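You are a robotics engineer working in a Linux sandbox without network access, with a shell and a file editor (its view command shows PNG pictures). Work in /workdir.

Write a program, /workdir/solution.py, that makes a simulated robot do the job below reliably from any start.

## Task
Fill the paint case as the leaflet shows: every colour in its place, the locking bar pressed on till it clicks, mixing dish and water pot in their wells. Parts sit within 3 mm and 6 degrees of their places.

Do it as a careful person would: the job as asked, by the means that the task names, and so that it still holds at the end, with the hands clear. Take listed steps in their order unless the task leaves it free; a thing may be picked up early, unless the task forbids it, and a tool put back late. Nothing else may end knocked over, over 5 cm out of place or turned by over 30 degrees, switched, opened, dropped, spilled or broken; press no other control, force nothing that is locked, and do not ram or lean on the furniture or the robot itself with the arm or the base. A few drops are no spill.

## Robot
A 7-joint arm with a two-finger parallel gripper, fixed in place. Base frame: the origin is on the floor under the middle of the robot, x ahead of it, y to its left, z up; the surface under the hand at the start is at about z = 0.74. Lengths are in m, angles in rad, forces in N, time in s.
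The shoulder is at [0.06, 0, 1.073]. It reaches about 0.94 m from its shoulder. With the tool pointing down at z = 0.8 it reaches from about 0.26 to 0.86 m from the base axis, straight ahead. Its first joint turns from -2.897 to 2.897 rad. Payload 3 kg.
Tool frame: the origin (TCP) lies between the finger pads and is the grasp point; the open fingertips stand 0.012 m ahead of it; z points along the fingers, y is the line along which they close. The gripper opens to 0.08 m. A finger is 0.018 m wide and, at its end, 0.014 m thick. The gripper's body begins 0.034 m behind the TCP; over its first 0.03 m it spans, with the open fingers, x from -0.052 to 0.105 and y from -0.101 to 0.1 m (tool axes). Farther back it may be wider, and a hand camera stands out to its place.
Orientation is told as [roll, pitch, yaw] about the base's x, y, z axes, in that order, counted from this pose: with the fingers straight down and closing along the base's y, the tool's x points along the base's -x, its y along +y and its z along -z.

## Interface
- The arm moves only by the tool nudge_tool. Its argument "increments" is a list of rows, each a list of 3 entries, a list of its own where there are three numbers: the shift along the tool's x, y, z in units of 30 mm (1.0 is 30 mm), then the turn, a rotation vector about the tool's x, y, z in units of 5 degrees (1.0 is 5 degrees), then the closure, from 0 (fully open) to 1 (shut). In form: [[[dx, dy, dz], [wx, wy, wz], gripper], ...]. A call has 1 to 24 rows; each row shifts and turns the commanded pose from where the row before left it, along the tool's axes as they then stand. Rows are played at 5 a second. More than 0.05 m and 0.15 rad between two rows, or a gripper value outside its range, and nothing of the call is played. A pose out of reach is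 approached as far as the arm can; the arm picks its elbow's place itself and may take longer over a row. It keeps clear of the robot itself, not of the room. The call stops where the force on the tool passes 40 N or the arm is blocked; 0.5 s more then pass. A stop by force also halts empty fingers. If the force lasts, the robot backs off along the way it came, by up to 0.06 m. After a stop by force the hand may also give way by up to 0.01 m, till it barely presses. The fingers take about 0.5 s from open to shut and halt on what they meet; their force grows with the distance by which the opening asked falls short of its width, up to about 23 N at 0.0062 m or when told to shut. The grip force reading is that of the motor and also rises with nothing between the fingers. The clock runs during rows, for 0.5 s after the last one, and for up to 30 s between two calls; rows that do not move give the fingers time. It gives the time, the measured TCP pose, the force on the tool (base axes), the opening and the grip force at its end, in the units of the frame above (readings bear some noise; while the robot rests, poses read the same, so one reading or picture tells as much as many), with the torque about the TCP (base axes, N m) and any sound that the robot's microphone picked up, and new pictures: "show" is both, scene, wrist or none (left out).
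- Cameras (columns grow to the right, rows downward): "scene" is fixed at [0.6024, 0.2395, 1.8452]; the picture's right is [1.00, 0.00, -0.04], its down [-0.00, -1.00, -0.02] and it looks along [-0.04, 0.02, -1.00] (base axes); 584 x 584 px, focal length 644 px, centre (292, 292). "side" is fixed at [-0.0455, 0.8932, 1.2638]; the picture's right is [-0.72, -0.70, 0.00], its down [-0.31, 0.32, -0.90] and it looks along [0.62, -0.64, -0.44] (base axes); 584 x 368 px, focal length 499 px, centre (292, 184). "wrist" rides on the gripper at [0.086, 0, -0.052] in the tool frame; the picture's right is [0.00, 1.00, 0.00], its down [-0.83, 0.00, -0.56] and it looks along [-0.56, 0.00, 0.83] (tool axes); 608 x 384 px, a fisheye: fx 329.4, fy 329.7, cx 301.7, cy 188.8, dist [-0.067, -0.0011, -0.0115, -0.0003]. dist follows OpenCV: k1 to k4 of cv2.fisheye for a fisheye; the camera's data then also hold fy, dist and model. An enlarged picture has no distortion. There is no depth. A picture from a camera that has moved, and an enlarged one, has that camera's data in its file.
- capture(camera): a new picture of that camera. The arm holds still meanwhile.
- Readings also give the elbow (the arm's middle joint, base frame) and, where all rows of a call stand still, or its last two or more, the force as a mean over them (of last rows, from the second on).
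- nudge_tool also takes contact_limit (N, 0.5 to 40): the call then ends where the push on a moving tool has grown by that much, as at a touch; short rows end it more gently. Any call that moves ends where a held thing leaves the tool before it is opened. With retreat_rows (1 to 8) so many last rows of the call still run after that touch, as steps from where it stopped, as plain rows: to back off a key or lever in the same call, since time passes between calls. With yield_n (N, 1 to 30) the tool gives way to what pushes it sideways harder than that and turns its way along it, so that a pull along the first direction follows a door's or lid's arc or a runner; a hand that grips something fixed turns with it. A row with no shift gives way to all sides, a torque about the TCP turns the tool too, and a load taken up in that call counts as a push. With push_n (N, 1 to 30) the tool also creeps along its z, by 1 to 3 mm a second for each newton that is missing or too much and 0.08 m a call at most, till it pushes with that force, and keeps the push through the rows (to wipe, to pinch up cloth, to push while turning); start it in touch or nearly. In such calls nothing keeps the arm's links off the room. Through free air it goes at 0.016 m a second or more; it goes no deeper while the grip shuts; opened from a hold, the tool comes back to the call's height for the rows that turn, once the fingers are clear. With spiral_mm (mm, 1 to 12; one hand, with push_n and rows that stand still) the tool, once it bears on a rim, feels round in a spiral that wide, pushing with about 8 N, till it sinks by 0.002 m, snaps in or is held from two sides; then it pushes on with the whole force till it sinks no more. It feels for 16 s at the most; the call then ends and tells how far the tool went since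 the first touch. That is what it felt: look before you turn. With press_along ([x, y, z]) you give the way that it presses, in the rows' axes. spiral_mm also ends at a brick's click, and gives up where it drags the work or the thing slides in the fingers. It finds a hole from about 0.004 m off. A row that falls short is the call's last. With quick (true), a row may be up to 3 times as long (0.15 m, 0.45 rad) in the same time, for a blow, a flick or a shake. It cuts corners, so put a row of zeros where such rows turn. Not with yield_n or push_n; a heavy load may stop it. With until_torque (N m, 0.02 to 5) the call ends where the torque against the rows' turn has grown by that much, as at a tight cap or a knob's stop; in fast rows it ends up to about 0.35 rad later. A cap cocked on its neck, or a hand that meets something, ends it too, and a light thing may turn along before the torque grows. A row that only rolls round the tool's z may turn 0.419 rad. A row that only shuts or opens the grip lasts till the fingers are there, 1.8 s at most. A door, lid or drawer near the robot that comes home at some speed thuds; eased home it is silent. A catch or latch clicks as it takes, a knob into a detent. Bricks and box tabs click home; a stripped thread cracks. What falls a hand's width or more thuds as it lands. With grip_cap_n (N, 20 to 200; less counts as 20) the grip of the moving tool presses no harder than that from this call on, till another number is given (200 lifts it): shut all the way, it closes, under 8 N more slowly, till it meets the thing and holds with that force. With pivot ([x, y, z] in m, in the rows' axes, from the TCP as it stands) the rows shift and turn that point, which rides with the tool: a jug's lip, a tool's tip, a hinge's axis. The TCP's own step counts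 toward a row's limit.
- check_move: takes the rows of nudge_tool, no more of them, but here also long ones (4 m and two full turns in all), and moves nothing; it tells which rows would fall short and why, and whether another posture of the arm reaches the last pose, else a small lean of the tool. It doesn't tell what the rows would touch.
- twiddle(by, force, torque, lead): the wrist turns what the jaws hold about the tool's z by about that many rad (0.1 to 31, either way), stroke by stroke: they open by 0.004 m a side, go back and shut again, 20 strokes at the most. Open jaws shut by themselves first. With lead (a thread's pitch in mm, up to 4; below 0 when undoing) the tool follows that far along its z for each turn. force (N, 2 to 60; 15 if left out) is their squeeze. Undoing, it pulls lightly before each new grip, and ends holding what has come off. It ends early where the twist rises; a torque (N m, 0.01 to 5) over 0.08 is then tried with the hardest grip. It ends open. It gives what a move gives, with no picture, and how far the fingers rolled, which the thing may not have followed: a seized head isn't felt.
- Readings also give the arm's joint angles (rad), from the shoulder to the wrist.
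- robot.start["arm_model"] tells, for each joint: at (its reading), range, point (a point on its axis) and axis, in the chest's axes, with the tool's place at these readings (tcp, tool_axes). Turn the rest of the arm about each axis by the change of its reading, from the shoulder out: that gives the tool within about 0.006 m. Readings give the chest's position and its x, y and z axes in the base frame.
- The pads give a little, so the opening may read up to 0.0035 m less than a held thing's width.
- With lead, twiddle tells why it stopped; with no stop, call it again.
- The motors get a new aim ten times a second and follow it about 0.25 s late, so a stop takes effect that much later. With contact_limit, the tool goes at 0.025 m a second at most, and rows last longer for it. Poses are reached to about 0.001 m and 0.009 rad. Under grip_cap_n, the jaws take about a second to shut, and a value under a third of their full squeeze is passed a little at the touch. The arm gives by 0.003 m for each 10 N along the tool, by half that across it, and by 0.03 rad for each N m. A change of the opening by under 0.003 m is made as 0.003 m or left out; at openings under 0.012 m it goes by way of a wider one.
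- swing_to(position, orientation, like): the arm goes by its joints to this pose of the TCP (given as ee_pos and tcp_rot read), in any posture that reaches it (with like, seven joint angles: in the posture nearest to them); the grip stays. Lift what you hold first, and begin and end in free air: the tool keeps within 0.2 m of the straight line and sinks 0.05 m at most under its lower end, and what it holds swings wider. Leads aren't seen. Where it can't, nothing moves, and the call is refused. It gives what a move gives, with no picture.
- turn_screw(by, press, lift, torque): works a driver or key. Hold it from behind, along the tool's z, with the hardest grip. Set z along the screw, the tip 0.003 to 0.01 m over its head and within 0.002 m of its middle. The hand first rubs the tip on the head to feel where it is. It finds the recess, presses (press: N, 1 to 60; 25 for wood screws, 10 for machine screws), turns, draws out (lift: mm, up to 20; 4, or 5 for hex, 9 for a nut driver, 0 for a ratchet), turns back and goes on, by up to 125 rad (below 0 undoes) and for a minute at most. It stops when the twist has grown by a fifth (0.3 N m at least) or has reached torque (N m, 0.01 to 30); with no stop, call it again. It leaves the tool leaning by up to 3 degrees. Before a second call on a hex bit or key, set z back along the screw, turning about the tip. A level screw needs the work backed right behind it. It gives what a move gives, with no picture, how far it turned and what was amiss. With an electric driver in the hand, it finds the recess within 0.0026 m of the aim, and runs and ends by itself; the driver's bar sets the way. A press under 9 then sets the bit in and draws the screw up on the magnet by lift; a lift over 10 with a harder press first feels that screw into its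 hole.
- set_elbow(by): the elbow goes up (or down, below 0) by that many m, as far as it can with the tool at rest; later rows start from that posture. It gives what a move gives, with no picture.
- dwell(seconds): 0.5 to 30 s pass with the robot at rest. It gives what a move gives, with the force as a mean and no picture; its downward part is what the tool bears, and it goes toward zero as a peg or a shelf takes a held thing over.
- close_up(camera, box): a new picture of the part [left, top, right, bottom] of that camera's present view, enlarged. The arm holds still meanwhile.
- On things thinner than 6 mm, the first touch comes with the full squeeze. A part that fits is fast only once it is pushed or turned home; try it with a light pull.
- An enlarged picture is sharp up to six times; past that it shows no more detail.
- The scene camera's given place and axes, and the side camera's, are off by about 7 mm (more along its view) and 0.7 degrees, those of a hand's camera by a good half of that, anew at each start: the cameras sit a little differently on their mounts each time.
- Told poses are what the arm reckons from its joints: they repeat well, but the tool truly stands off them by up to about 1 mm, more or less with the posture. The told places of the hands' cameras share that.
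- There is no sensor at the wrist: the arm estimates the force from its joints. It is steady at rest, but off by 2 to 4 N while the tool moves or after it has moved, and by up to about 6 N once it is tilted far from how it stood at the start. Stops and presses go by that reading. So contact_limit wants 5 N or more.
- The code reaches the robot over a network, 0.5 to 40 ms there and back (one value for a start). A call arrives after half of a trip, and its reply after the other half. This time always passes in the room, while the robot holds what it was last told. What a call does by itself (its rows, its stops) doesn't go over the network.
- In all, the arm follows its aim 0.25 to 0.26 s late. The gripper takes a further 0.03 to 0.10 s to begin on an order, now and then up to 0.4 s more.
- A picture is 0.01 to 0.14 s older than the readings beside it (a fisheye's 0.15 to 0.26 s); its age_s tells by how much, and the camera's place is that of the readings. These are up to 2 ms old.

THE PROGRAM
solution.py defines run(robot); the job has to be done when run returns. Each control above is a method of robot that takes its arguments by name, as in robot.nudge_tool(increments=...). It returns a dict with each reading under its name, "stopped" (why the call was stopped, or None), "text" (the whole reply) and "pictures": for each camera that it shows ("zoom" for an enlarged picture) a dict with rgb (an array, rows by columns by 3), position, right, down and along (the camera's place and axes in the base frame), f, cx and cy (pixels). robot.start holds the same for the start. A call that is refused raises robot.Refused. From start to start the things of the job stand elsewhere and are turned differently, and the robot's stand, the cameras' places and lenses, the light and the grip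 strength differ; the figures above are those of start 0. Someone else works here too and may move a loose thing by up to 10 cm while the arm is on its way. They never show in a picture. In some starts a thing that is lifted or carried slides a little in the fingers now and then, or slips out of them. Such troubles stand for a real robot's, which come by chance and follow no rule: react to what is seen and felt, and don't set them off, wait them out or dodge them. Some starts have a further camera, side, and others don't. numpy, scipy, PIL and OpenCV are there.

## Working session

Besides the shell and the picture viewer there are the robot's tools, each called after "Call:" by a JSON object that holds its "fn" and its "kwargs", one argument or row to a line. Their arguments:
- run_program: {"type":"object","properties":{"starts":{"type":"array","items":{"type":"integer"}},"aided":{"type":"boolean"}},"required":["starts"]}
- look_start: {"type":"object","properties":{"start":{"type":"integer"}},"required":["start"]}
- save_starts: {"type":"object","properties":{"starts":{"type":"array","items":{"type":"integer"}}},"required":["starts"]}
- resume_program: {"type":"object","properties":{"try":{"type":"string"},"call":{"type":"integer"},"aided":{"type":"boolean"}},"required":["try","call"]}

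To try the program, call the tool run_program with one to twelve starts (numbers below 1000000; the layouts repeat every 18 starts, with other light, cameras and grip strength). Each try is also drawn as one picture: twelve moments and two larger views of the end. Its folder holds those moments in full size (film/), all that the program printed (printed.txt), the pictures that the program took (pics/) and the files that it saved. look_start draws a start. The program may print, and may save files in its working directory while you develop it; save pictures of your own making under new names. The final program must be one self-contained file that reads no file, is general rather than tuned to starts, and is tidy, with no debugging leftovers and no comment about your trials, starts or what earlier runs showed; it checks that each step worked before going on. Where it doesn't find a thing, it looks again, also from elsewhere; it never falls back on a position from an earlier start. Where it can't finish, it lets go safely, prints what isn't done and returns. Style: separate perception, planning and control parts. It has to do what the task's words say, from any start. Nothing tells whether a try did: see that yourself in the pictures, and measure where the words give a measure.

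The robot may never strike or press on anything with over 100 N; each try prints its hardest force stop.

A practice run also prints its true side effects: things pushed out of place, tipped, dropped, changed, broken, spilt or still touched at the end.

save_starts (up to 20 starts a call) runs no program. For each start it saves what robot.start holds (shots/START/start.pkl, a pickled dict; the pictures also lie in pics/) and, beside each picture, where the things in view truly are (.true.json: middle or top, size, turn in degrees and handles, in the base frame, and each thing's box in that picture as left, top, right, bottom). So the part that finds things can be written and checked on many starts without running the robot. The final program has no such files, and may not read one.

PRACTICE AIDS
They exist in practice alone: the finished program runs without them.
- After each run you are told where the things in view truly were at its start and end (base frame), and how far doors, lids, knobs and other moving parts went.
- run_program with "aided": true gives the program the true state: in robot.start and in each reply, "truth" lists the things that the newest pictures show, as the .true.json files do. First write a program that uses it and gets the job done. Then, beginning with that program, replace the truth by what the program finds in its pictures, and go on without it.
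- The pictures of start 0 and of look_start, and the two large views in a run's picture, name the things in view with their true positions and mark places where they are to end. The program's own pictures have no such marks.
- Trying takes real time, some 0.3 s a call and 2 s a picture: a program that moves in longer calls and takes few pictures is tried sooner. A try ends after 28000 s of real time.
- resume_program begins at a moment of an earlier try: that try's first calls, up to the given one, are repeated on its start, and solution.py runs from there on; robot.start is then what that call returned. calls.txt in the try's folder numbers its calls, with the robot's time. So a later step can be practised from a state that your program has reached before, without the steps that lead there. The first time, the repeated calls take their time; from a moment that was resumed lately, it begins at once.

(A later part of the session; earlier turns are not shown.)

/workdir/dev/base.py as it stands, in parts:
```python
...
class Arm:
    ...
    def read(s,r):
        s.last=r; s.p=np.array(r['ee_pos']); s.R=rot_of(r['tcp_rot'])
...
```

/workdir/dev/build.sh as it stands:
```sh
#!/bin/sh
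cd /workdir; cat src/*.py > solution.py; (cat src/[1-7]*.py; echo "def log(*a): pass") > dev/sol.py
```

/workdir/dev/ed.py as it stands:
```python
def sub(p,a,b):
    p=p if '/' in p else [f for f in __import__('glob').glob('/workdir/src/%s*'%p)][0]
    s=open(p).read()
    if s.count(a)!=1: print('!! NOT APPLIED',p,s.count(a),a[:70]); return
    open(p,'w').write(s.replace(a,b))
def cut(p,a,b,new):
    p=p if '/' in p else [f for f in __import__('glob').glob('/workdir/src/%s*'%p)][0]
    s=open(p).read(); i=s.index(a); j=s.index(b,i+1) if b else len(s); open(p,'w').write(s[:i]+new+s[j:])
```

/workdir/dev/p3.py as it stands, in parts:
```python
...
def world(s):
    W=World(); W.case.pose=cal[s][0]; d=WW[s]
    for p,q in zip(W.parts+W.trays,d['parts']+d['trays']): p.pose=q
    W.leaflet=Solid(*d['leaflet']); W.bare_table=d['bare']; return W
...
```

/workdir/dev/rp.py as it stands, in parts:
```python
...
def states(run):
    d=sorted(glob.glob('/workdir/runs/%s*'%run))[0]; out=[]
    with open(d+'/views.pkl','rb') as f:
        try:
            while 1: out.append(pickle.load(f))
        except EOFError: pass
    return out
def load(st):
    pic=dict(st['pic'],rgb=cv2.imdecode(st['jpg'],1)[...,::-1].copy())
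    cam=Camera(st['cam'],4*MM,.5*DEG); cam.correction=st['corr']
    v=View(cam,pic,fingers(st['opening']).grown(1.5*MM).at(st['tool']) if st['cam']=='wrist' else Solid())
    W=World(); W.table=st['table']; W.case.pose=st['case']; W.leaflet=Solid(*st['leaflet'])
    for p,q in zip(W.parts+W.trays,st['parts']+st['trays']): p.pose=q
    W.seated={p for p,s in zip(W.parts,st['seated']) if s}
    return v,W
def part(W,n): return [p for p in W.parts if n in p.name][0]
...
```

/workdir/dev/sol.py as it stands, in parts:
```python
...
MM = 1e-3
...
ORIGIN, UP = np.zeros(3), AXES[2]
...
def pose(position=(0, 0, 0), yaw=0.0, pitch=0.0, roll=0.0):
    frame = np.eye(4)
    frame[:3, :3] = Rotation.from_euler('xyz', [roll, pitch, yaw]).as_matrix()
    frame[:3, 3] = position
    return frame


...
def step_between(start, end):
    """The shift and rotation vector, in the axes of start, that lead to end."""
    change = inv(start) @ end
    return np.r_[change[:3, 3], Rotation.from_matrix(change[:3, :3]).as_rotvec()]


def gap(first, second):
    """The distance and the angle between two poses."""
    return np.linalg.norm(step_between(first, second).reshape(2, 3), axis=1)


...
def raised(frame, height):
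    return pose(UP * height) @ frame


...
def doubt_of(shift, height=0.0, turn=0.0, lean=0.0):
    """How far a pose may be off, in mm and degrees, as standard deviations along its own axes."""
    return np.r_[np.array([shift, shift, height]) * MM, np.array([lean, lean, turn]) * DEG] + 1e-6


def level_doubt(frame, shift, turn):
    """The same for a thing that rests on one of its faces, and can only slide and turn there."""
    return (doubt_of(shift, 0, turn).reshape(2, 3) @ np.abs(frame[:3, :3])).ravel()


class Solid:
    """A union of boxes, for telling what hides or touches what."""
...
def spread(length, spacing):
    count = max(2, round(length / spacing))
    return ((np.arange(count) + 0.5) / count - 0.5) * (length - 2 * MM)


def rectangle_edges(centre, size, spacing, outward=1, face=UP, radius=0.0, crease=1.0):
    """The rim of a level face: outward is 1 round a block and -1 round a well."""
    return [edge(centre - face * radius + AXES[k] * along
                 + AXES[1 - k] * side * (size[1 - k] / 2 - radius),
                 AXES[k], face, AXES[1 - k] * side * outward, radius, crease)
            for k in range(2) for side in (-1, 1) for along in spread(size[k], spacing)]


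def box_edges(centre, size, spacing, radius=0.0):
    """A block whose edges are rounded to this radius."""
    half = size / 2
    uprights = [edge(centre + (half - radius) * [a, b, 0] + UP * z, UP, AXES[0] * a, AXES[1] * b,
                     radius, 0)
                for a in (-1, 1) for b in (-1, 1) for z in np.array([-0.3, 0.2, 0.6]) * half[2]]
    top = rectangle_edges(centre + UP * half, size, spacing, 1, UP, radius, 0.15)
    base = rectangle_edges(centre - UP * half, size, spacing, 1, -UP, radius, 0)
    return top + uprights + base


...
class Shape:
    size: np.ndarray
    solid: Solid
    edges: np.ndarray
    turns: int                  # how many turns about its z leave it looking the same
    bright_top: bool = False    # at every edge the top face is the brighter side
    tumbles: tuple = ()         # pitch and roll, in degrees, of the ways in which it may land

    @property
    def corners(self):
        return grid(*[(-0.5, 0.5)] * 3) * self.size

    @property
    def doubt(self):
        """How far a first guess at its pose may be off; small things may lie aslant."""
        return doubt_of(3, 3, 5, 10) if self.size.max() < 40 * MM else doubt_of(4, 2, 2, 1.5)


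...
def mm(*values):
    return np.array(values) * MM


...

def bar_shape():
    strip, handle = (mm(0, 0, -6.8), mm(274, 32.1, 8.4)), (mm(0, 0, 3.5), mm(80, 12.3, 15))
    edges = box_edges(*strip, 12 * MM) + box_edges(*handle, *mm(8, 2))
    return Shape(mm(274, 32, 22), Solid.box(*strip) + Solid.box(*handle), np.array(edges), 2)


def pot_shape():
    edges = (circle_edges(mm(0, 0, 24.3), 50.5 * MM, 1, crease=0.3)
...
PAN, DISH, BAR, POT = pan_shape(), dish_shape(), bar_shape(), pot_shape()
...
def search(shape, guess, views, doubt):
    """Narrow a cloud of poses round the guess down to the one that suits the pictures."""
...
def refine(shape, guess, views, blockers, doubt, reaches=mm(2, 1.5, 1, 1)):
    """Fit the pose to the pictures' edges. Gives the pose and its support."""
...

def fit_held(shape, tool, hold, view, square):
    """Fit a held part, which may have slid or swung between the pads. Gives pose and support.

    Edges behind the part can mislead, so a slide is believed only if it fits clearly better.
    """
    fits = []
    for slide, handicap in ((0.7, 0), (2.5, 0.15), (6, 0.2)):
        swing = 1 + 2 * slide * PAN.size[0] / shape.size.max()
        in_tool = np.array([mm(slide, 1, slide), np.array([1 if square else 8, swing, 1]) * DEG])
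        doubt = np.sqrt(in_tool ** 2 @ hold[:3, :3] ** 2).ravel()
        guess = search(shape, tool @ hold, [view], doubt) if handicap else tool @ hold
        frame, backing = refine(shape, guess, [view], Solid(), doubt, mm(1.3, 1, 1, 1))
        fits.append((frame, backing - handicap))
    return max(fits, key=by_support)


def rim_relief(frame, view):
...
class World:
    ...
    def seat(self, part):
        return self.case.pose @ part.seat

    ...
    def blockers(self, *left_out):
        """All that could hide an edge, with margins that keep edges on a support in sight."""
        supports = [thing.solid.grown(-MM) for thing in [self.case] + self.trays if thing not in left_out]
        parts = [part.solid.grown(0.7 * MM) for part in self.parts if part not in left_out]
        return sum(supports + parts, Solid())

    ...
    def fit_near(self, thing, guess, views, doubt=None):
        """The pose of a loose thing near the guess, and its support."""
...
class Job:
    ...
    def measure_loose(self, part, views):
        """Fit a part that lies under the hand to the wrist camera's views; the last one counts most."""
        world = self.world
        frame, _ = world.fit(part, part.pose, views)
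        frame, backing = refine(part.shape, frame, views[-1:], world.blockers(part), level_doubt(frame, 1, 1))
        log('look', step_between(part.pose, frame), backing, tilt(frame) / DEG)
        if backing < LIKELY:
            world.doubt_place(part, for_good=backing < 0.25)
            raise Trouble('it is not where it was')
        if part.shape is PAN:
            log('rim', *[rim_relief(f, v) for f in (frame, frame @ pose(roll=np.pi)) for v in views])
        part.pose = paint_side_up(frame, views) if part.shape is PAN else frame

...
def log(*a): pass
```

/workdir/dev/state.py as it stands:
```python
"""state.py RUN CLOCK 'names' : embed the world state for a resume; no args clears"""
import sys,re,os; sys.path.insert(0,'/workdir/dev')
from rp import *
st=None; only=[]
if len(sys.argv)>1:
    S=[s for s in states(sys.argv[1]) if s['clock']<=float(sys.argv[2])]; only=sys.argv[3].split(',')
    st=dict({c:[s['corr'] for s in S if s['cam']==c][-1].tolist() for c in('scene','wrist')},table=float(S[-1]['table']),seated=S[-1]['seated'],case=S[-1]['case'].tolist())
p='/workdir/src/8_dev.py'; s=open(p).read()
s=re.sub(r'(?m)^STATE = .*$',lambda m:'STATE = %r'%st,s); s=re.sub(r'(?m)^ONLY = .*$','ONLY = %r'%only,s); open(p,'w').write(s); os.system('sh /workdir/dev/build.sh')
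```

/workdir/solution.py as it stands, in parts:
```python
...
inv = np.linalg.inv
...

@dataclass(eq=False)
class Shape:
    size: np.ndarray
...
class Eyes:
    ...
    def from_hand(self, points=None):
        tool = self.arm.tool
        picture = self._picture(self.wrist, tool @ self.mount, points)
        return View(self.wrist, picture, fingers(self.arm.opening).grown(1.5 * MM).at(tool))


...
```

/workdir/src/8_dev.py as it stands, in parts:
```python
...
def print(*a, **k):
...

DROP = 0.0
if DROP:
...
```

View /workdir/v/a.png

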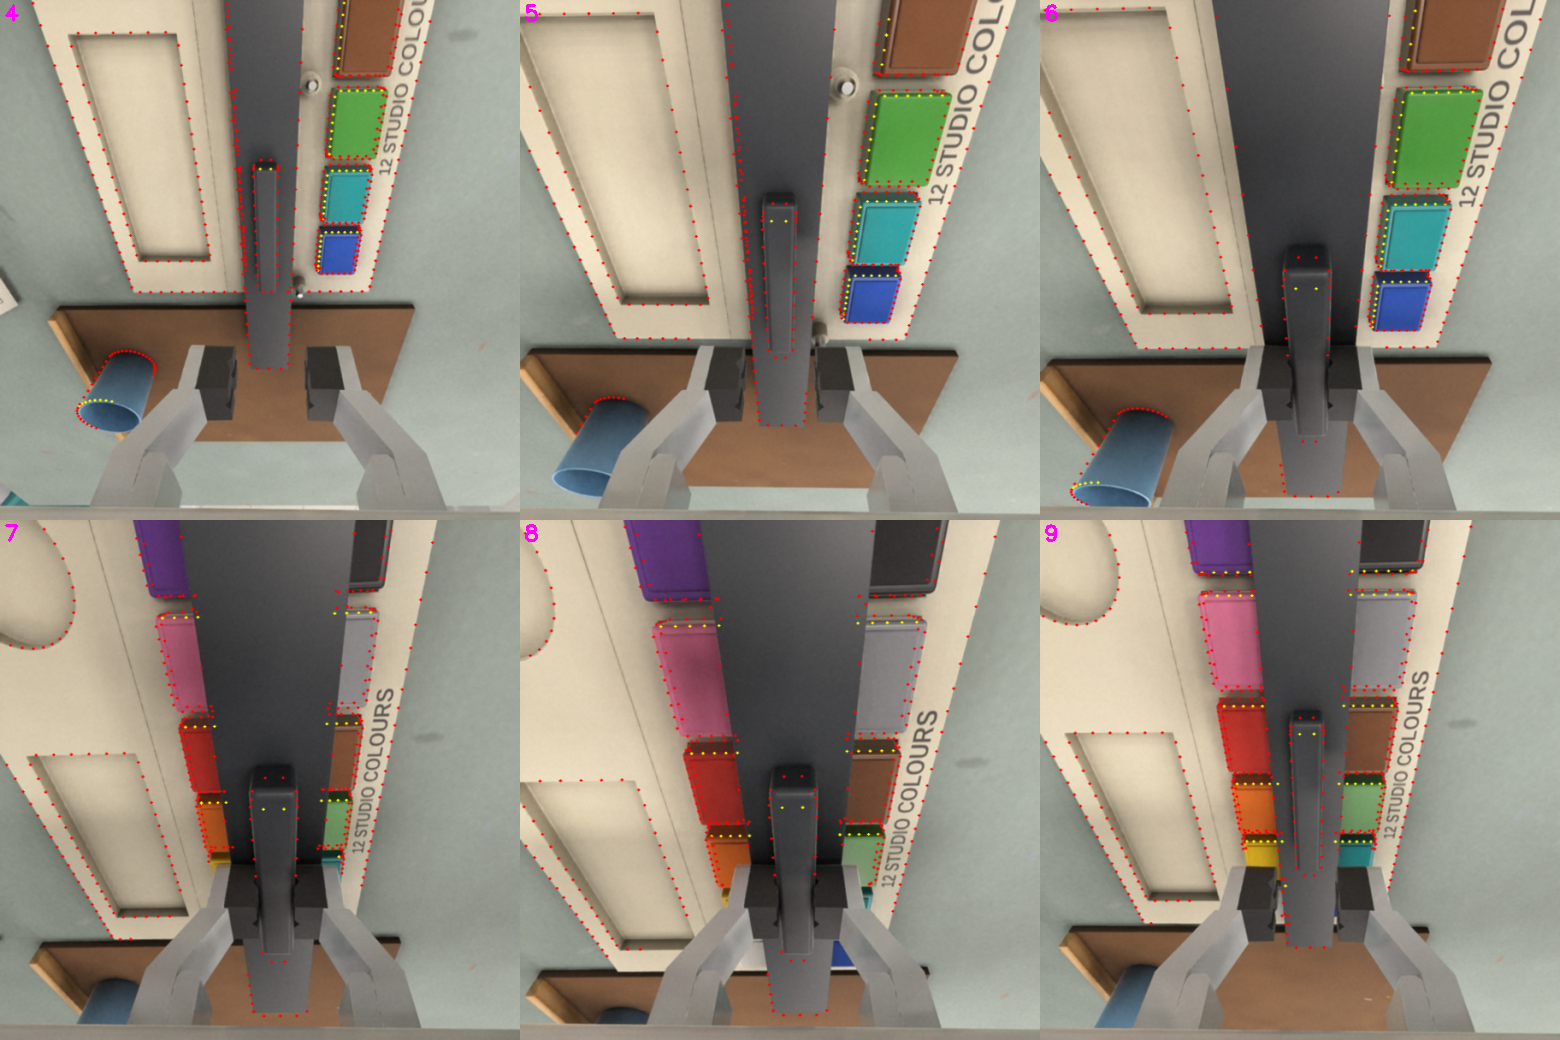

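```bash
cd /workdir && cat > dev/t5.py <<'E'
import sys,time,os,pickle; sys.path.insert(0,'dev')
from rp import *
def collect():
    D=[]
    for d in sorted(glob.glob('/workdir/runs/01[45]*')+glob.glob('/workdir/runs/02[36]*')):
        S=states(d.split('/')[-1])
        for k,s in enumerate(S):
            b=s['parts'][12]
            if s['cam']=='wrist' and b is not None and s['table'] and sum(s['seated'])==12 and not s['seated'][12] and np.hypot(*(b-s['tool'])[:2,3])<0.05:
                D.append((d.split('/')[-1],k,s))
    pickle.dump(D,open('dev/bar.pkl','wb')); return D
D=pickle.load(open('dev/bar.pkl','rb')) if os.path.exists('dev/bar.pkl') else collect()
bad={'look':[], 'hold':[]}
for run,k,s in D[::1]:
    v,W=load(s); p=W.parts[12]; xs=[];bs=[]
    for dx in (-5,0,5):
        if s['held']:
            f,b=fit_held(BAR,s['tool'],s['hold']@pose(mm(dx*.6,0,0)),v,True); ref=s['tool']@s['hold']
        else:
            f,_=W.fit_near(p,p.pose@pose(mm(dx,0,0)),[v]); f,b=refine(BAR,f,[v],W.blockers(p),level_doubt(f,1,1)); ref=p.pose
        xs.append(step_between(ref,f)[0]/MM); bs.append(b)
    bad['hold' if s['held'] else 'look'].append(np.ptp(xs))
    if np.ptp(xs)>1.5 or run=='026_start12' or min(bs)<.65:
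        if len(sys.argv)>1: print(run,k,'H' if s['held'] else 'L',np.round(xs,1),[round(float(b),2) for b in bs])
for k,v in bad.items(): print(k,len(v),'spread>1.5:',sum(np.array(v)>1.5),'median',np.median(v).round(2))
E
python dev/t5.py; python - <<'E'
import sys; sys.path.insert(0,'dev')
from ed import *
sub('2','''    """The rim of a level face: outward is 1 round a block and -1 round a well."""
    return''','''    """The rim of a level face: outward is 1 round a block and -1 round a well."""
    spacing = np.broadcast_to(spacing, 2)
    return''')
sub('2','spread(size[k], spacing)]','spread(size[k], spacing[k])]')
sub('2','''def bar_shape():
''','''def bar_shape():
    """Only its short ends tell where it lies lengthwise, so their spots stand close together."""
''')
sub('2','box_edges(*strip, 12 * MM) + box_edges(*handle, *mm(8, 2))','box_edges(*strip, mm(12, 2.5)) + box_edges(*handle, mm(8, 1), 2 * MM)')
E
sh dev/build.sh; python dev/t5.py v
```

```text
look 62 spread>1.5: 23 median 0.04
hold 59 spread>1.5: 58 median 4.39
014_start0 151 L [ 1.7 -0.  -0. ] [0.75, 0.75, 0.75]
014_start0 158 L [1.5 1.5 6. ] [0.67, 0.67, 0.57]
014_start0 159 L [-0.2 -0.2  6.3] [0.74, 0.75, 0.6]
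014_start0 160 H [-2.4  0.5  0.6] [0.8, 0.82, 0.82]
014_start0 161 H [-2.2 -0.2 -0.1] [0.76, 0.82, 0.67]
014_start0 162 H [-1.8  0.3  1.5] [0.76, 0.82, 0.82]
014_start0 163 L [0.7 0.7 7.2] [0.8, 0.8, 0.75]
014_start4 140 H [0.  0.1 3.8] [0.7, 0.85, 0.73]
014_start4 143 L [-0.  3.  3.] [0.75, 0.7, 0.7]
014_start5 151 L [-1.7  3.   3. ] [0.9, 0.74, 0.74]
014_start5 153 H [-3.  -0.7  0.9] [0.79, 0.87, 0.84]
014_start5 154 H [-1.9  1.1  1.3] [0.78, 0.91, 0.76]
014_start5 155 H [-2.5  0.2  0.2] [0.64, 0.79, 0.64]
014_start6 144 L [-0.   0.   6.6] [0.89, 0.89, 0.8]
014_start6 145 H [0.4 0.4 2.1] [0.8, 0.95, 0.84]
014_start6 146 H [-2.4 -0.2 -0.2] [0.79, 0.85, 0.7]
014_start6 147 H [-2.4 -0.1 -0.1] [0.78, 0.85, 0.7]
014_start6 148 L [0.5 0.5 7.2] [0.81, 0.8, 0.75]
014_start8 150 H [-0.3 -0.3  2.2] [0.77, 0.92, 0.87]
014_start8 153 L [-0.1 -0.1  2.8] [0.83, 0.83, 0.74]
014_start9 141 H [-2.4  0.3  0.8] [0.79, 0.86, 0.8]
014_start9 142 H [-2.2  0.1  0.4] [0.78, 0.84, 0.69]
014_start9 143 L [0.4 0.4 6.9] [0.78, 0.78, 0.74]
015_start10 143 H [-2.2 -0.   0.2] [0.78, 0.9, 0.9]
015_start10 144 H [-2.   1.   1.3] [0.76, 0.87, 0.87]
015_start10 145 H [-2.7  0.1  0.6] [0.76, 0.86, 0.7]
015_start10 146 L [-0.4  6.3  6.3] [0.83, 0.78, 0.78]
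015_start11 159 H [-2.9 -0.5 -1.2] [0.78, 0.9, 0.73]
015_start12 143 L [1.6 1.6 6.2] [0.92, 0.92, 0.74]
015_start12 144 L [-0.1 -0.1  7.9] [0.86, 0.86, 0.77]
015_start12 145 H [-2.4  0.4  0.7] [0.73, 0.84, 0.83]
015_start12 146 H [-1.7  0.5  1.5] [0.71, 0.74, 0.73]
015_start12 147 H [-2.2  0.5  1.4] [0.73, 0.79, 0.75]
015_start13 140 H [-2.3  0.3  0.3] [0.76, 0.9, 0.74]
015_start13 146 L [0.5 0.5 4.8] [0.72, 0.72, 0.59]
015_start13 147 L [0.6 0.6 6.8] [0.77, 0.77, 0.61]
015_start13 148 H [-2.9  0.3  2.6] [0.79, 0.8, 0.65]
015_start13 149 H [-2.7  0.3  0.3] [0.79, 0.87, 0.72]
015_start13 150 H [-2.8 -0.1 -1.3] [0.81, 0.86, 0.7]
015_start13 151 L [-0.2  6.1  6.1] [0.8, 0.75, 0.75]
015_start14 153 H [-2.6  0.4  2.3] [0.72, 0.83, 0.76]
015_start14 154 H [-1.5  0.4  2. ] [0.65, 0.78, 0.72]
015_start14 155 H [-1.5  0.3  1.7] [0.66, 0.78, 0.73]
015_start14 156 L [-0.6 -0.5  8.3] [0.74, 0.74, 0.75]
015_start15 145 L [-0.5 -0.6  4.3] [0.86, 0.86, 0.75]
015_start15 146 L [0.8 0.8 7.9] [0.83, 0.83, 0.75]
015_start15 147 H [-2.3 -0.4  1.4] [0.6, 0.72, 0.61]
015_start15 148 H [-1.5  0.7  1.1] [0.5, 0.6, 0.6]
015_start15 149 H [-2.3 -0.   0. ] [0.56, 0.68, 0.53]
015_start15 150 L [0.6 0.6 9. ] [0.74, 0.74, 0.7]
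015_start16 137 L [1.3 5.  5. ] [0.88, 0.74, 0.74]
015_start16 138 L [-0.5  5.6  5.6] [0.88, 0.78, 0.78]
015_start16 139 H [-2.8 -0.5 -0.6] [0.81, 0.92, 0.77]
015_start16 140 H [-2.2 -0.2  2.6] [0.84, 0.88, 0.77]
015_start16 141 H [-2.4  0.7  1.9] [0.81, 0.86, 0.76]
015_start16 142 L [-0.4  6.9  6.9] [0.87, 0.81, 0.81]
015_start17 144 L [1.6 6.6 6.6] [0.8, 0.75, 0.75]
015_start17 146 H [-2.4  0.2  2. ] [0.72, 0.82, 0.76]
015_start17 147 H [-1.3  1.5  1.8] [0.63, 0.64, 0.64]
015_start17 148 H [-2.2  0.3  2. ] [0.65, 0.65, 0.59]
015_start7 193 L [-1.5 -0.1 -0.1] [0.6, 0.73, 0.74]
015_start7 194 H [-2.9 -0.4  2. ] [0.7, 0.82, 0.72]
015_start7 197 L [0.1 2.8 2.8] [0.71, 0.69, 0.69]
015_start8 142 H [0.2 0.2 3.7] [0.73, 0.88, 0.86]
015_start8 145 L [0.1 3.2 3.2] [0.78, 0.74, 0.74]
023_start12 195 L [0.5 5.7 5.7] [0.91, 0.82, 0.82]
023_start12 196 L [-5.4 -5.4  2.7] [0.81, 0.82, 0.77]
023_start12 202 L [-5.2 -0.4 -0.4] [0.73, 0.72, 0.72]
023_start12 203 L [-7.2 -0.8 -0.8] [0.73, 0.75, 0.75]
023_start12 204 H [0.2 0.2 2.4] [0.71, 0.86, 0.83]
023_start9 214 L [0.8 0.8 6.5] [0.82, 0.82, 0.69]
023_start9 215 H [-3.1 -0.8  2.5] [0.77, 0.87, 0.61]
023_start9 216 H [-1.9  0.4  0.6] [0.79, 0.84, 0.83]
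023_start9 217 H [-2.2 -0.1 -0. ] [0.78, 0.83, 0.68]
023_start9 218 L [0.5 0.5 6.8] [0.8, 0.8, 0.74]
026_start12 4 L [-5.6 -0.9 -0.9] [0.76, 0.82, 0.82]
026_start12 5 L [-1.5 -1.5  4.7] [0.76, 0.76, 0.85]
026_start12 6 H [-3.4  4.7  4.5] [0.77, 0.73, 0.88]
026_start12 7 H [4. 4. 4.] [0.68, 0.73, 0.88]
026_start12 8 H [3.8 3.8 3.8] [0.66, 0.71, 0.85]
026_start12 9 L [-2.6 -2.6  3.5] [0.77, 0.77, 0.81]
look 62 spread>1.5: 35 median 3.05
hold 59 spread>1.5: 43 median 2.55
```

```bash
cd /workdir && cat > dev/t6.py <<'E'
import sys,time,os,pickle; sys.path.insert(0,'dev')
from rp import *
import sol
D=[d for d in pickle.load(open('dev/bar.pkl','rb'))]
L=[(run,k,s,*load(s)) for run,k,s in D]
def variant(cre):
    strip, handle = (mm(0, 0, -6.8), mm(274, 32.1, 8.4)), (mm(0, 0, 3.5), mm(80, 12.3, 15))
    h=np.array(box_edges(*handle, mm(8, 1), 2*MM)); ends=(np.abs(h[:,4])>.9)&(h[:,8]>.9); h[ends,13]=cre
    return np.vstack([box_edges(*strip, mm(12, 2.5)),h])
for cre in (0.15,1.0):
    BAR.edges=variant(cre); rows={}; M=[]; B=[]
    for run,k,s,v,W in L:
        p=W.parts[12]; ref=s['tool']@s['hold'] if s['held'] else p.pose
        bl=Solid() if s['held'] else W.blockers(p)
        fits=[refine(BAR,ref@pose(mm(dx,0,0)),[v],bl,doubt_of(1,.7,1,.7),mm(1.3,1,1)) for dx in range(-8,9,2)]
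        X=np.array([step_between(ref,f)[0]/MM for f,b in fits]); S=np.array([b for f,b in fits]); i=S.argmax()
        m=S[i]-S[np.abs(X-X[i])>2.5].max(); M.append(m); B.append(S[i])
        rows.setdefault(run,[]).append('%s%.1f(%d)'%('H' if s['held'] else 'L',X[i],m*100))
    print('crease',cre,'margin median',np.median(M).round(3),'<.03:',sum(np.array(M)<.03),'min support',np.sort(B)[:4].round(2).tolist())
    for r,x in rows.items(): print(' ',r,*x)
E
python dev/t6.py
```

```text
crease 0.15 margin median 0.116 <.03: 7 min support [0.61, 0.64, 0.65, 0.68]
  014_start0 L1.5(22) L-0.4(21) H0.4(33) L1.3(3) L-0.4(9) H0.6(1) H-0.2(8) H1.4(5) L0.7(11)
  014_start4 L-1.3(22) L-0.0(4) H0.1(11) H-0.3(22) H-0.1(23) L-0.0(4)
  014_start5 L-1.8(9) L-4.7(11) H-0.8(26) H1.2(12) H0.2(14) L0.6(12)
  014_start6 L2.5(10) L-0.2(11) H0.5(18) H-0.2(21) H-0.1(7) L0.5(12)
  014_start8 L-1.9(4) L-0.2(15) H-0.3(4) H-0.2(20) H-0.1(15) L-0.1(8)
  014_start9 L0.7(9) L0.3(9) H-0.3(17) H0.4(6) H0.1(7) L0.4(17)
  015_start10 L0.9(10) L-0.4(13) H-0.0(28) H1.1(22) H0.1(11) L-0.4(16)
  015_start11 L-2.2(6) L0.1(22) H-1.2(23) H-2.6(20) H-2.8(20) L-3.5(4)
  015_start12 L1.6(11) L-1.2(11) H0.4(9) H1.1(3) H0.5(6) L0.9(12)
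  015_start13 L-1.1(28) L-0.8(4) H0.3(19) H-0.2(23) L0.2(1) L0.4(12) H-1.8(18) H0.3(8) H-1.4(9) L-0.2(8)
  015_start14 L3.2(2) L-4.7(10) H0.5(9) H0.4(18) H0.3(18) L-0.6(10)
  015_start15 L-0.9(7) L0.6(5) H-0.4(32) H0.8(21) H-0.2(30) L0.7(11)
  015_start16 L1.2(4) L-0.6(9) H-0.5(12) H-0.1(7) H0.7(4) L-0.3(14)
  015_start17 L1.2(2) L0.6(6) H0.2(11) H1.6(0) H0.4(18) L0.3(11)
  015_start7 L-1.4(3) L-0.0(15) H-0.3(14) H1.3(20) H0.1(21) L0.1(2)
  015_start8 L0.4(27) L-1.2(4) H1.6(19) H0.3(24) H-0.3(23) L0.1(3)
  023_start12 L0.6(8) L-5.8(13) H0.4(15) L-0.3(0) L-0.5(13) H0.2(16)
  023_start9 L-0.4(9) L0.6(10) H-0.8(9) H0.4(19) H-0.1(25) L0.5(5)
  026_start12 L-0.9(18) L4.8(9) H4.7(9) H4.3(7) H4.0(5) L3.5(3)
crease 1.0 margin median 0.188 <.03: 4 min support [0.63, 0.68, 0.69, 0.69]
  014_start0 L1.5(22) L-0.4(21) H0.4(33) L1.2(10) L-0.5(16) H-2.1(1) H-0.2(27) H0.4(18) L0.6(18)
  014_start4 L-1.4(23) L-0.1(22) H0.0(22) H-0.2(32) H-0.1(30) L0.1(12)
  014_start5 L-2.3(12) L-4.7(18) H-0.7(35) H1.3(11) H0.3(12) L-0.6(17)
  014_start6 L2.3(15) L-0.7(17) H0.7(25) H-0.1(29) H-0.1(16) L0.4(17)
  014_start8 L-2.1(11) L-0.3(21) H0.3(30) H-0.1(34) H-0.1(24) L-0.0(12)
  014_start9 L1.2(16) L0.4(16) H-0.1(25) H0.4(19) H0.2(16) L0.3(22)
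  015_start10 L1.1(16) L-0.3(19) H0.0(35) H0.7(28) H0.5(21) L-0.4(24)
  015_start11 L-0.0(21) L0.1(22) H-0.5(9) H-2.6(29) H-2.8(30) L-3.4(20)
  015_start12 L2.0(16) L-1.3(18) H0.4(34) H0.6(1) H0.5(3) L0.5(14)
  015_start13 L-1.0(10) L-0.9(27) H0.3(30) H-0.2(29) L0.1(9) L0.4(17) H-1.9(28) H0.4(18) H-1.4(27) L-0.4(14)
  015_start14 L-2.4(6) L-4.9(13) H0.5(20) H0.4(26) H0.2(25) L-0.8(15)
  015_start15 L-0.4(14) L0.7(13) H-0.4(39) H0.7(26) H-0.2(34) L0.5(13)
  015_start16 L1.5(10) L-2.2(17) H-0.5(18) H-1.2(11) H0.2(22) L-0.2(21)
  015_start17 L0.5(7) L0.6(13) H0.3(21) H-1.1(0) H0.4(0) L-0.5(12)
  015_start7 L-1.6(7) L-0.1(20) H0.1(23) H1.3(31) H0.2(23) L0.2(9)
  015_start8 L0.2(24) L-1.2(11) H1.5(29) H0.3(35) H-0.3(33) L0.6(7)
  023_start12 L0.7(13) L-6.1(16) H0.4(27) L-0.2(8) L-0.3(14) H0.1(25)
  023_start9 L-0.1(15) L0.7(16) H-0.6(16) H0.5(28) H-0.1(18) L0.4(12)
  026_start12 L-0.9(25) L4.9(15) H4.7(20) H4.2(37) H4.0(18) L3.6(11)
```

```bash
cd /workdir && python - <<'E'
import sys; sys.path.insert(0,'dev')
from ed import *
sub('2','def box_edges(centre, size, spacing, radius=0.0):','def box_edges(centre, size, spacing, radius=0.0, crease=0.15):')
sub('2','1, UP, radius, 0.15)','1, UP, radius, crease)')
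sub('2','box_edges(*handle, mm(8, 1), 2 * MM)','box_edges(*handle, mm(8, 1), 2 * MM, crease=1)')
sub('3','''def fit_held(''','''def best_lengthwise(shape, frame, views, blockers):
    """A long part also fits fairly well when shifted along its length, so try such shifts."""
    fits = {x: refine(shape, frame @ pose(mm(x, 0, 0)), views, blockers, doubt_of(1, 0.5, 0.5, 0.5), mm(1.3, 1, 1))
            for x in range(-8, 9, 2)}
    return fits[max(fits, key=lambda x: fits[x][1] - 0.006 * abs(x))]


def fit_held(''')
sub('3','''        fits.append((frame, backing - handicap))
    return max(fits, key=by_support)
''','''        fits.append((frame, backing - handicap))
    best = max(fits, key=by_support)
    return best_lengthwise(shape, best[0], [view], Solid()) if shape is BAR else best
''')
sub('7','''        log('look', step_between''','''        if part.shape is BAR:
            frame, backing = best_lengthwise(BAR, frame, views[-1:], world.blockers(part))
        log('look', step_between''')
s=open('dev/t5.py').read().replace("level_doubt(f,1,1)); ref=p.pose","level_doubt(f,1,1)); f,b=best_lengthwise(BAR,f,[v],W.blockers(p)); ref=p.pose")
open('dev/t5.py','w').write(s)
E
sh dev/build.sh; python dev/t5.py v
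```

```text
015_start12 146 H [-1.9 -0.4  0.8] [0.73, 0.74, 0.76]
015_start15 148 H [0.5 0.6 0.7] [0.62, 0.63, 0.63]
015_start17 147 H [-1.1  1.6  1.7] [0.69, 0.69, 0.69]
026_start12 4 L [-0.9 -0.9 -0.9] [0.85, 0.85, 0.85]
026_start12 5 L [5. 5. 5.] [0.85, 0.85, 0.85]
026_start12 6 H [4.7 5.  4.6] [0.89, 0.85, 0.89]
026_start12 7 H [3.9 3.8 3.9] [0.89, 0.89, 0.89]
026_start12 8 H [3.9 3.8 3.9] [0.86, 0.87, 0.86]
026_start12 9 L [3.6 3.6 3.6] [0.81, 0.8, 0.8]
look 62 spread>1.5: 0 median 0.01
hold 59 spread>1.5: 2 median 0.13
```

```bash
cd /workdir && cat > dev/t7.py <<'E'
import sys,time,os,pickle; sys.path.insert(0,'dev')
from rp import *
D=pickle.load(open('dev/bar.pkl','rb')); o=[]
for run,k,s in D:
    v,W=load(s); p=W.parts[12]; seat=W.seat(p)
    if not s['held'] and gap(p.pose,seat)[0]<8*MM:
        bl=W.blockers(p); shape=BAR
        level, ls = refine(shape, seat, [v], bl, doubt_of(1, 0.3, 2), mm(1.5, 1, 1))
        guess = search(shape, raised(seat, 1.5 * MM), [v], shape.doubt / 2)
        free, fs = refine(shape, guess, [v], bl, shape.doubt / 2)
        o.append('%.2f/%.2f(%.1f,%.1f)'%(ls,fs,gap(seat,level)[0]/MM,(free-seat)[2,3]/MM))
print(*o)
E
python dev/t7.py; grep -h '^seat\|seated$' runs/015*/log.txt runs/023*/log.txt | paste - - | awk '{print $9, $18, $19, $20}' | sort -n | head -12 | paste -sd'|'
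```

```text
0.78/0.80(0.9,0.3) 0.76/0.76(0.6,0.5) 0.75/0.75(0.7,0.5) 0.78/0.78(0.7,0.5) 0.80/0.80(0.5,0.3) 0.74/0.76(1.0,0.4) 0.83/0.84(1.2,0.9) 0.72/0.72(1.1,1.3) 0.77/0.79(0.8,0.5) 0.78/0.80(1.3,0.6) 0.75/0.72(1.3,1.0) 0.68/0.70(0.8,0.4) 0.85/0.87(1.0,0.3) 0.69/0.70(1.3,1.0) 0.71/0.71(1.2,1.4) 0.78/0.78(1.1,1.2) 0.72/0.79(0.7,0.4) 0.80/0.80(0.9,0.4)
0.6107 seat [0.9 0.1|0.7278 >> locking bar:|0.7468 >> white pan:|0.7511 >> white pan:|0.7697 >> locking bar:|0.7869 >> locking bar:|0.799 >> grey pan:|0.8054 >> water pot:|0.8068 >> black pan:|0.8107 >> white pan:|0.8127 >> white pan:|0.8139 >> locking bar:
```

```bash
cd /workdir && grep -H -B8 -A14 '^seat.*0.6107' runs/015*/log.txt runs/023*/log.txt | grep -v '   go\|elbow' | sed 's/runs.//; s/.log.txt//' | cut -c1-130; python - <<'E'
import sys; sys.path.insert(0,'dev')
from ed import *
sub('2','''    tumbles: tuple = ()         # pitch and roll, in degrees, of the ways in which it may land
''','''    tumbles: tuple = ()         # pitch and roll, in degrees, of the ways in which it may land
    likely: float = 0.55        # the least share of its edges that must be seen to believe a pose
''')
sub('2','np.array(edges), 2)\n\n\ndef pot_shape','np.array(edges), 2,\n                 likely=0.45)\n\n\ndef pot_shape')
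E
grep -n 'LIKELY' src/*.py
```

```text
015_start7-  pic 206
015_start7-hold [0.3 -0.1 0.0 | 0.0 0.0 -0.0] 0.8923 0.05
015_start7-case [0.4 -0.5 0.3 | 0.0 0.0 0.4] 0.9638
015_start7-down 0.0035 [0.0 -0.0 0.2 | -0.2 -0.2 -0.1] [-1.1, -0.2, 0.3]
015_start7-down 0 [-0.3 -0.0 -1.4 | 0.0 0.2 -0.2] [0.7, 0.5, 2.8]
015_start7-  pic 207
015_start7-case [-0.8 -0.1 -0.4 | -0.0 -0.0 -0.0] 0.9599
015_start7:seat [1.1 -0.5 0.0 | 0.0 -0.0 -0.5] 0.6107 [0.5 -0.2 1.6 | -0.4 -2.1 0.1] 0.8619
015_start7->> mixing dish: it does not sit in its place
015_start7-== mixing dish 722.5 []
015_start7-  pic 212
015_start7-look [1.1 -0.1 0.4 | 0.5 1.7 -1.0] 0.9023 1.974
015_start7-  pic 213
015_start7-look [-0.2 -0.3 -0.5 | -1.8 0.0 0.0] 0.755 2.334
015_start7-  pic 214
015_start7-case [-0.4 0.8 -0.1 | -0.0 0.0 -0.1] 0.8987
015_start7-seat [0.9 0.1 -0.0 | -0.0 -0.0 0.7] 0.5828 [1.1 -0.4 2.1 | 0.1 -2.1 0.1] 0.8647
src/3_perception.py:10:LIKELY = 0.55   # the least support at which a fitted pose is believed
src/3_perception.py:202:    return backing > LIKELY and colour > 0.3 or backing > 0.3 and colour > 0.8
src/4_world.py:36:        if backing > LIKELY:
src/4_world.py:38:        return backing > LIKELY
src/7_job.py:70:        if backing < LIKELY:
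src/7_job.py:133:        if backing > LIKELY:
src/7_job.py:135:        return backing > LIKELY
src/7_job.py:170:        if backing < LIKELY:
src/7_job.py:311:        if proud or level_support < LIKELY + 0.1 or gap(seat, level)[0] > 2.5 * MM:
```

```bash
cd /workdir && python - <<'E'
import sys; sys.path.insert(0,'dev')
from ed import *
sub('3',"""LIKELY = 0.55   # the least support at which a fitted pose is believed
SURE = 0.72     # the same for the case, whose wells repeat
""","")
sub('2','''@dataclass(eq=False)
class Shape:''','''# A fit's support is the share of the shape's edge spots that lie on edges of the picture.
LIKELY = 0.55   # the least support at which a fitted pose is believed
SURE = 0.72     # the same for the case, whose wells repeat


@dataclass(eq=False)
class Shape:''')
sub('2','likely: float = 0.55        # the least share of its edges that must be seen to believe a pose','likely: float = LIKELY      # less for a shape with faint edges')
sub('7','''        if backing > LIKELY:
            self.hold = inv(tool) @ frame
        return backing > LIKELY''','''        if backing > shape.likely:
            self.hold = inv(tool) @ frame
        return backing > shape.likely''')
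sub('7','''        tool = self.arm.tool
        square = self.arm.opening < self.grasp.grip.width + MM
        frame, backing = fit_held(self.grasp.part.shape, tool''','''        tool, shape = self.arm.tool, self.grasp.part.shape
        square = self.arm.opening < self.grasp.grip.width + MM
        frame, backing = fit_held(shape, tool''')
sub('7','''        if backing < LIKELY:
            world.doubt''','''        if backing < part.shape.likely:
            world.doubt''')
sub('7','level_support < LIKELY + 0.1','level_support < shape.likely + 0.1')
E
sed -i 's/^DROP = 0.0/DROP = 0.4/' src/8_dev.py && python dev/state.py && grep -n '^DROP\|^ONLY\|^STATE' solution.py; cp -r src dev/src_v027
```

```text
1913:STATE = None
1934:ONLY = []
1966:DROP = 0.4
```

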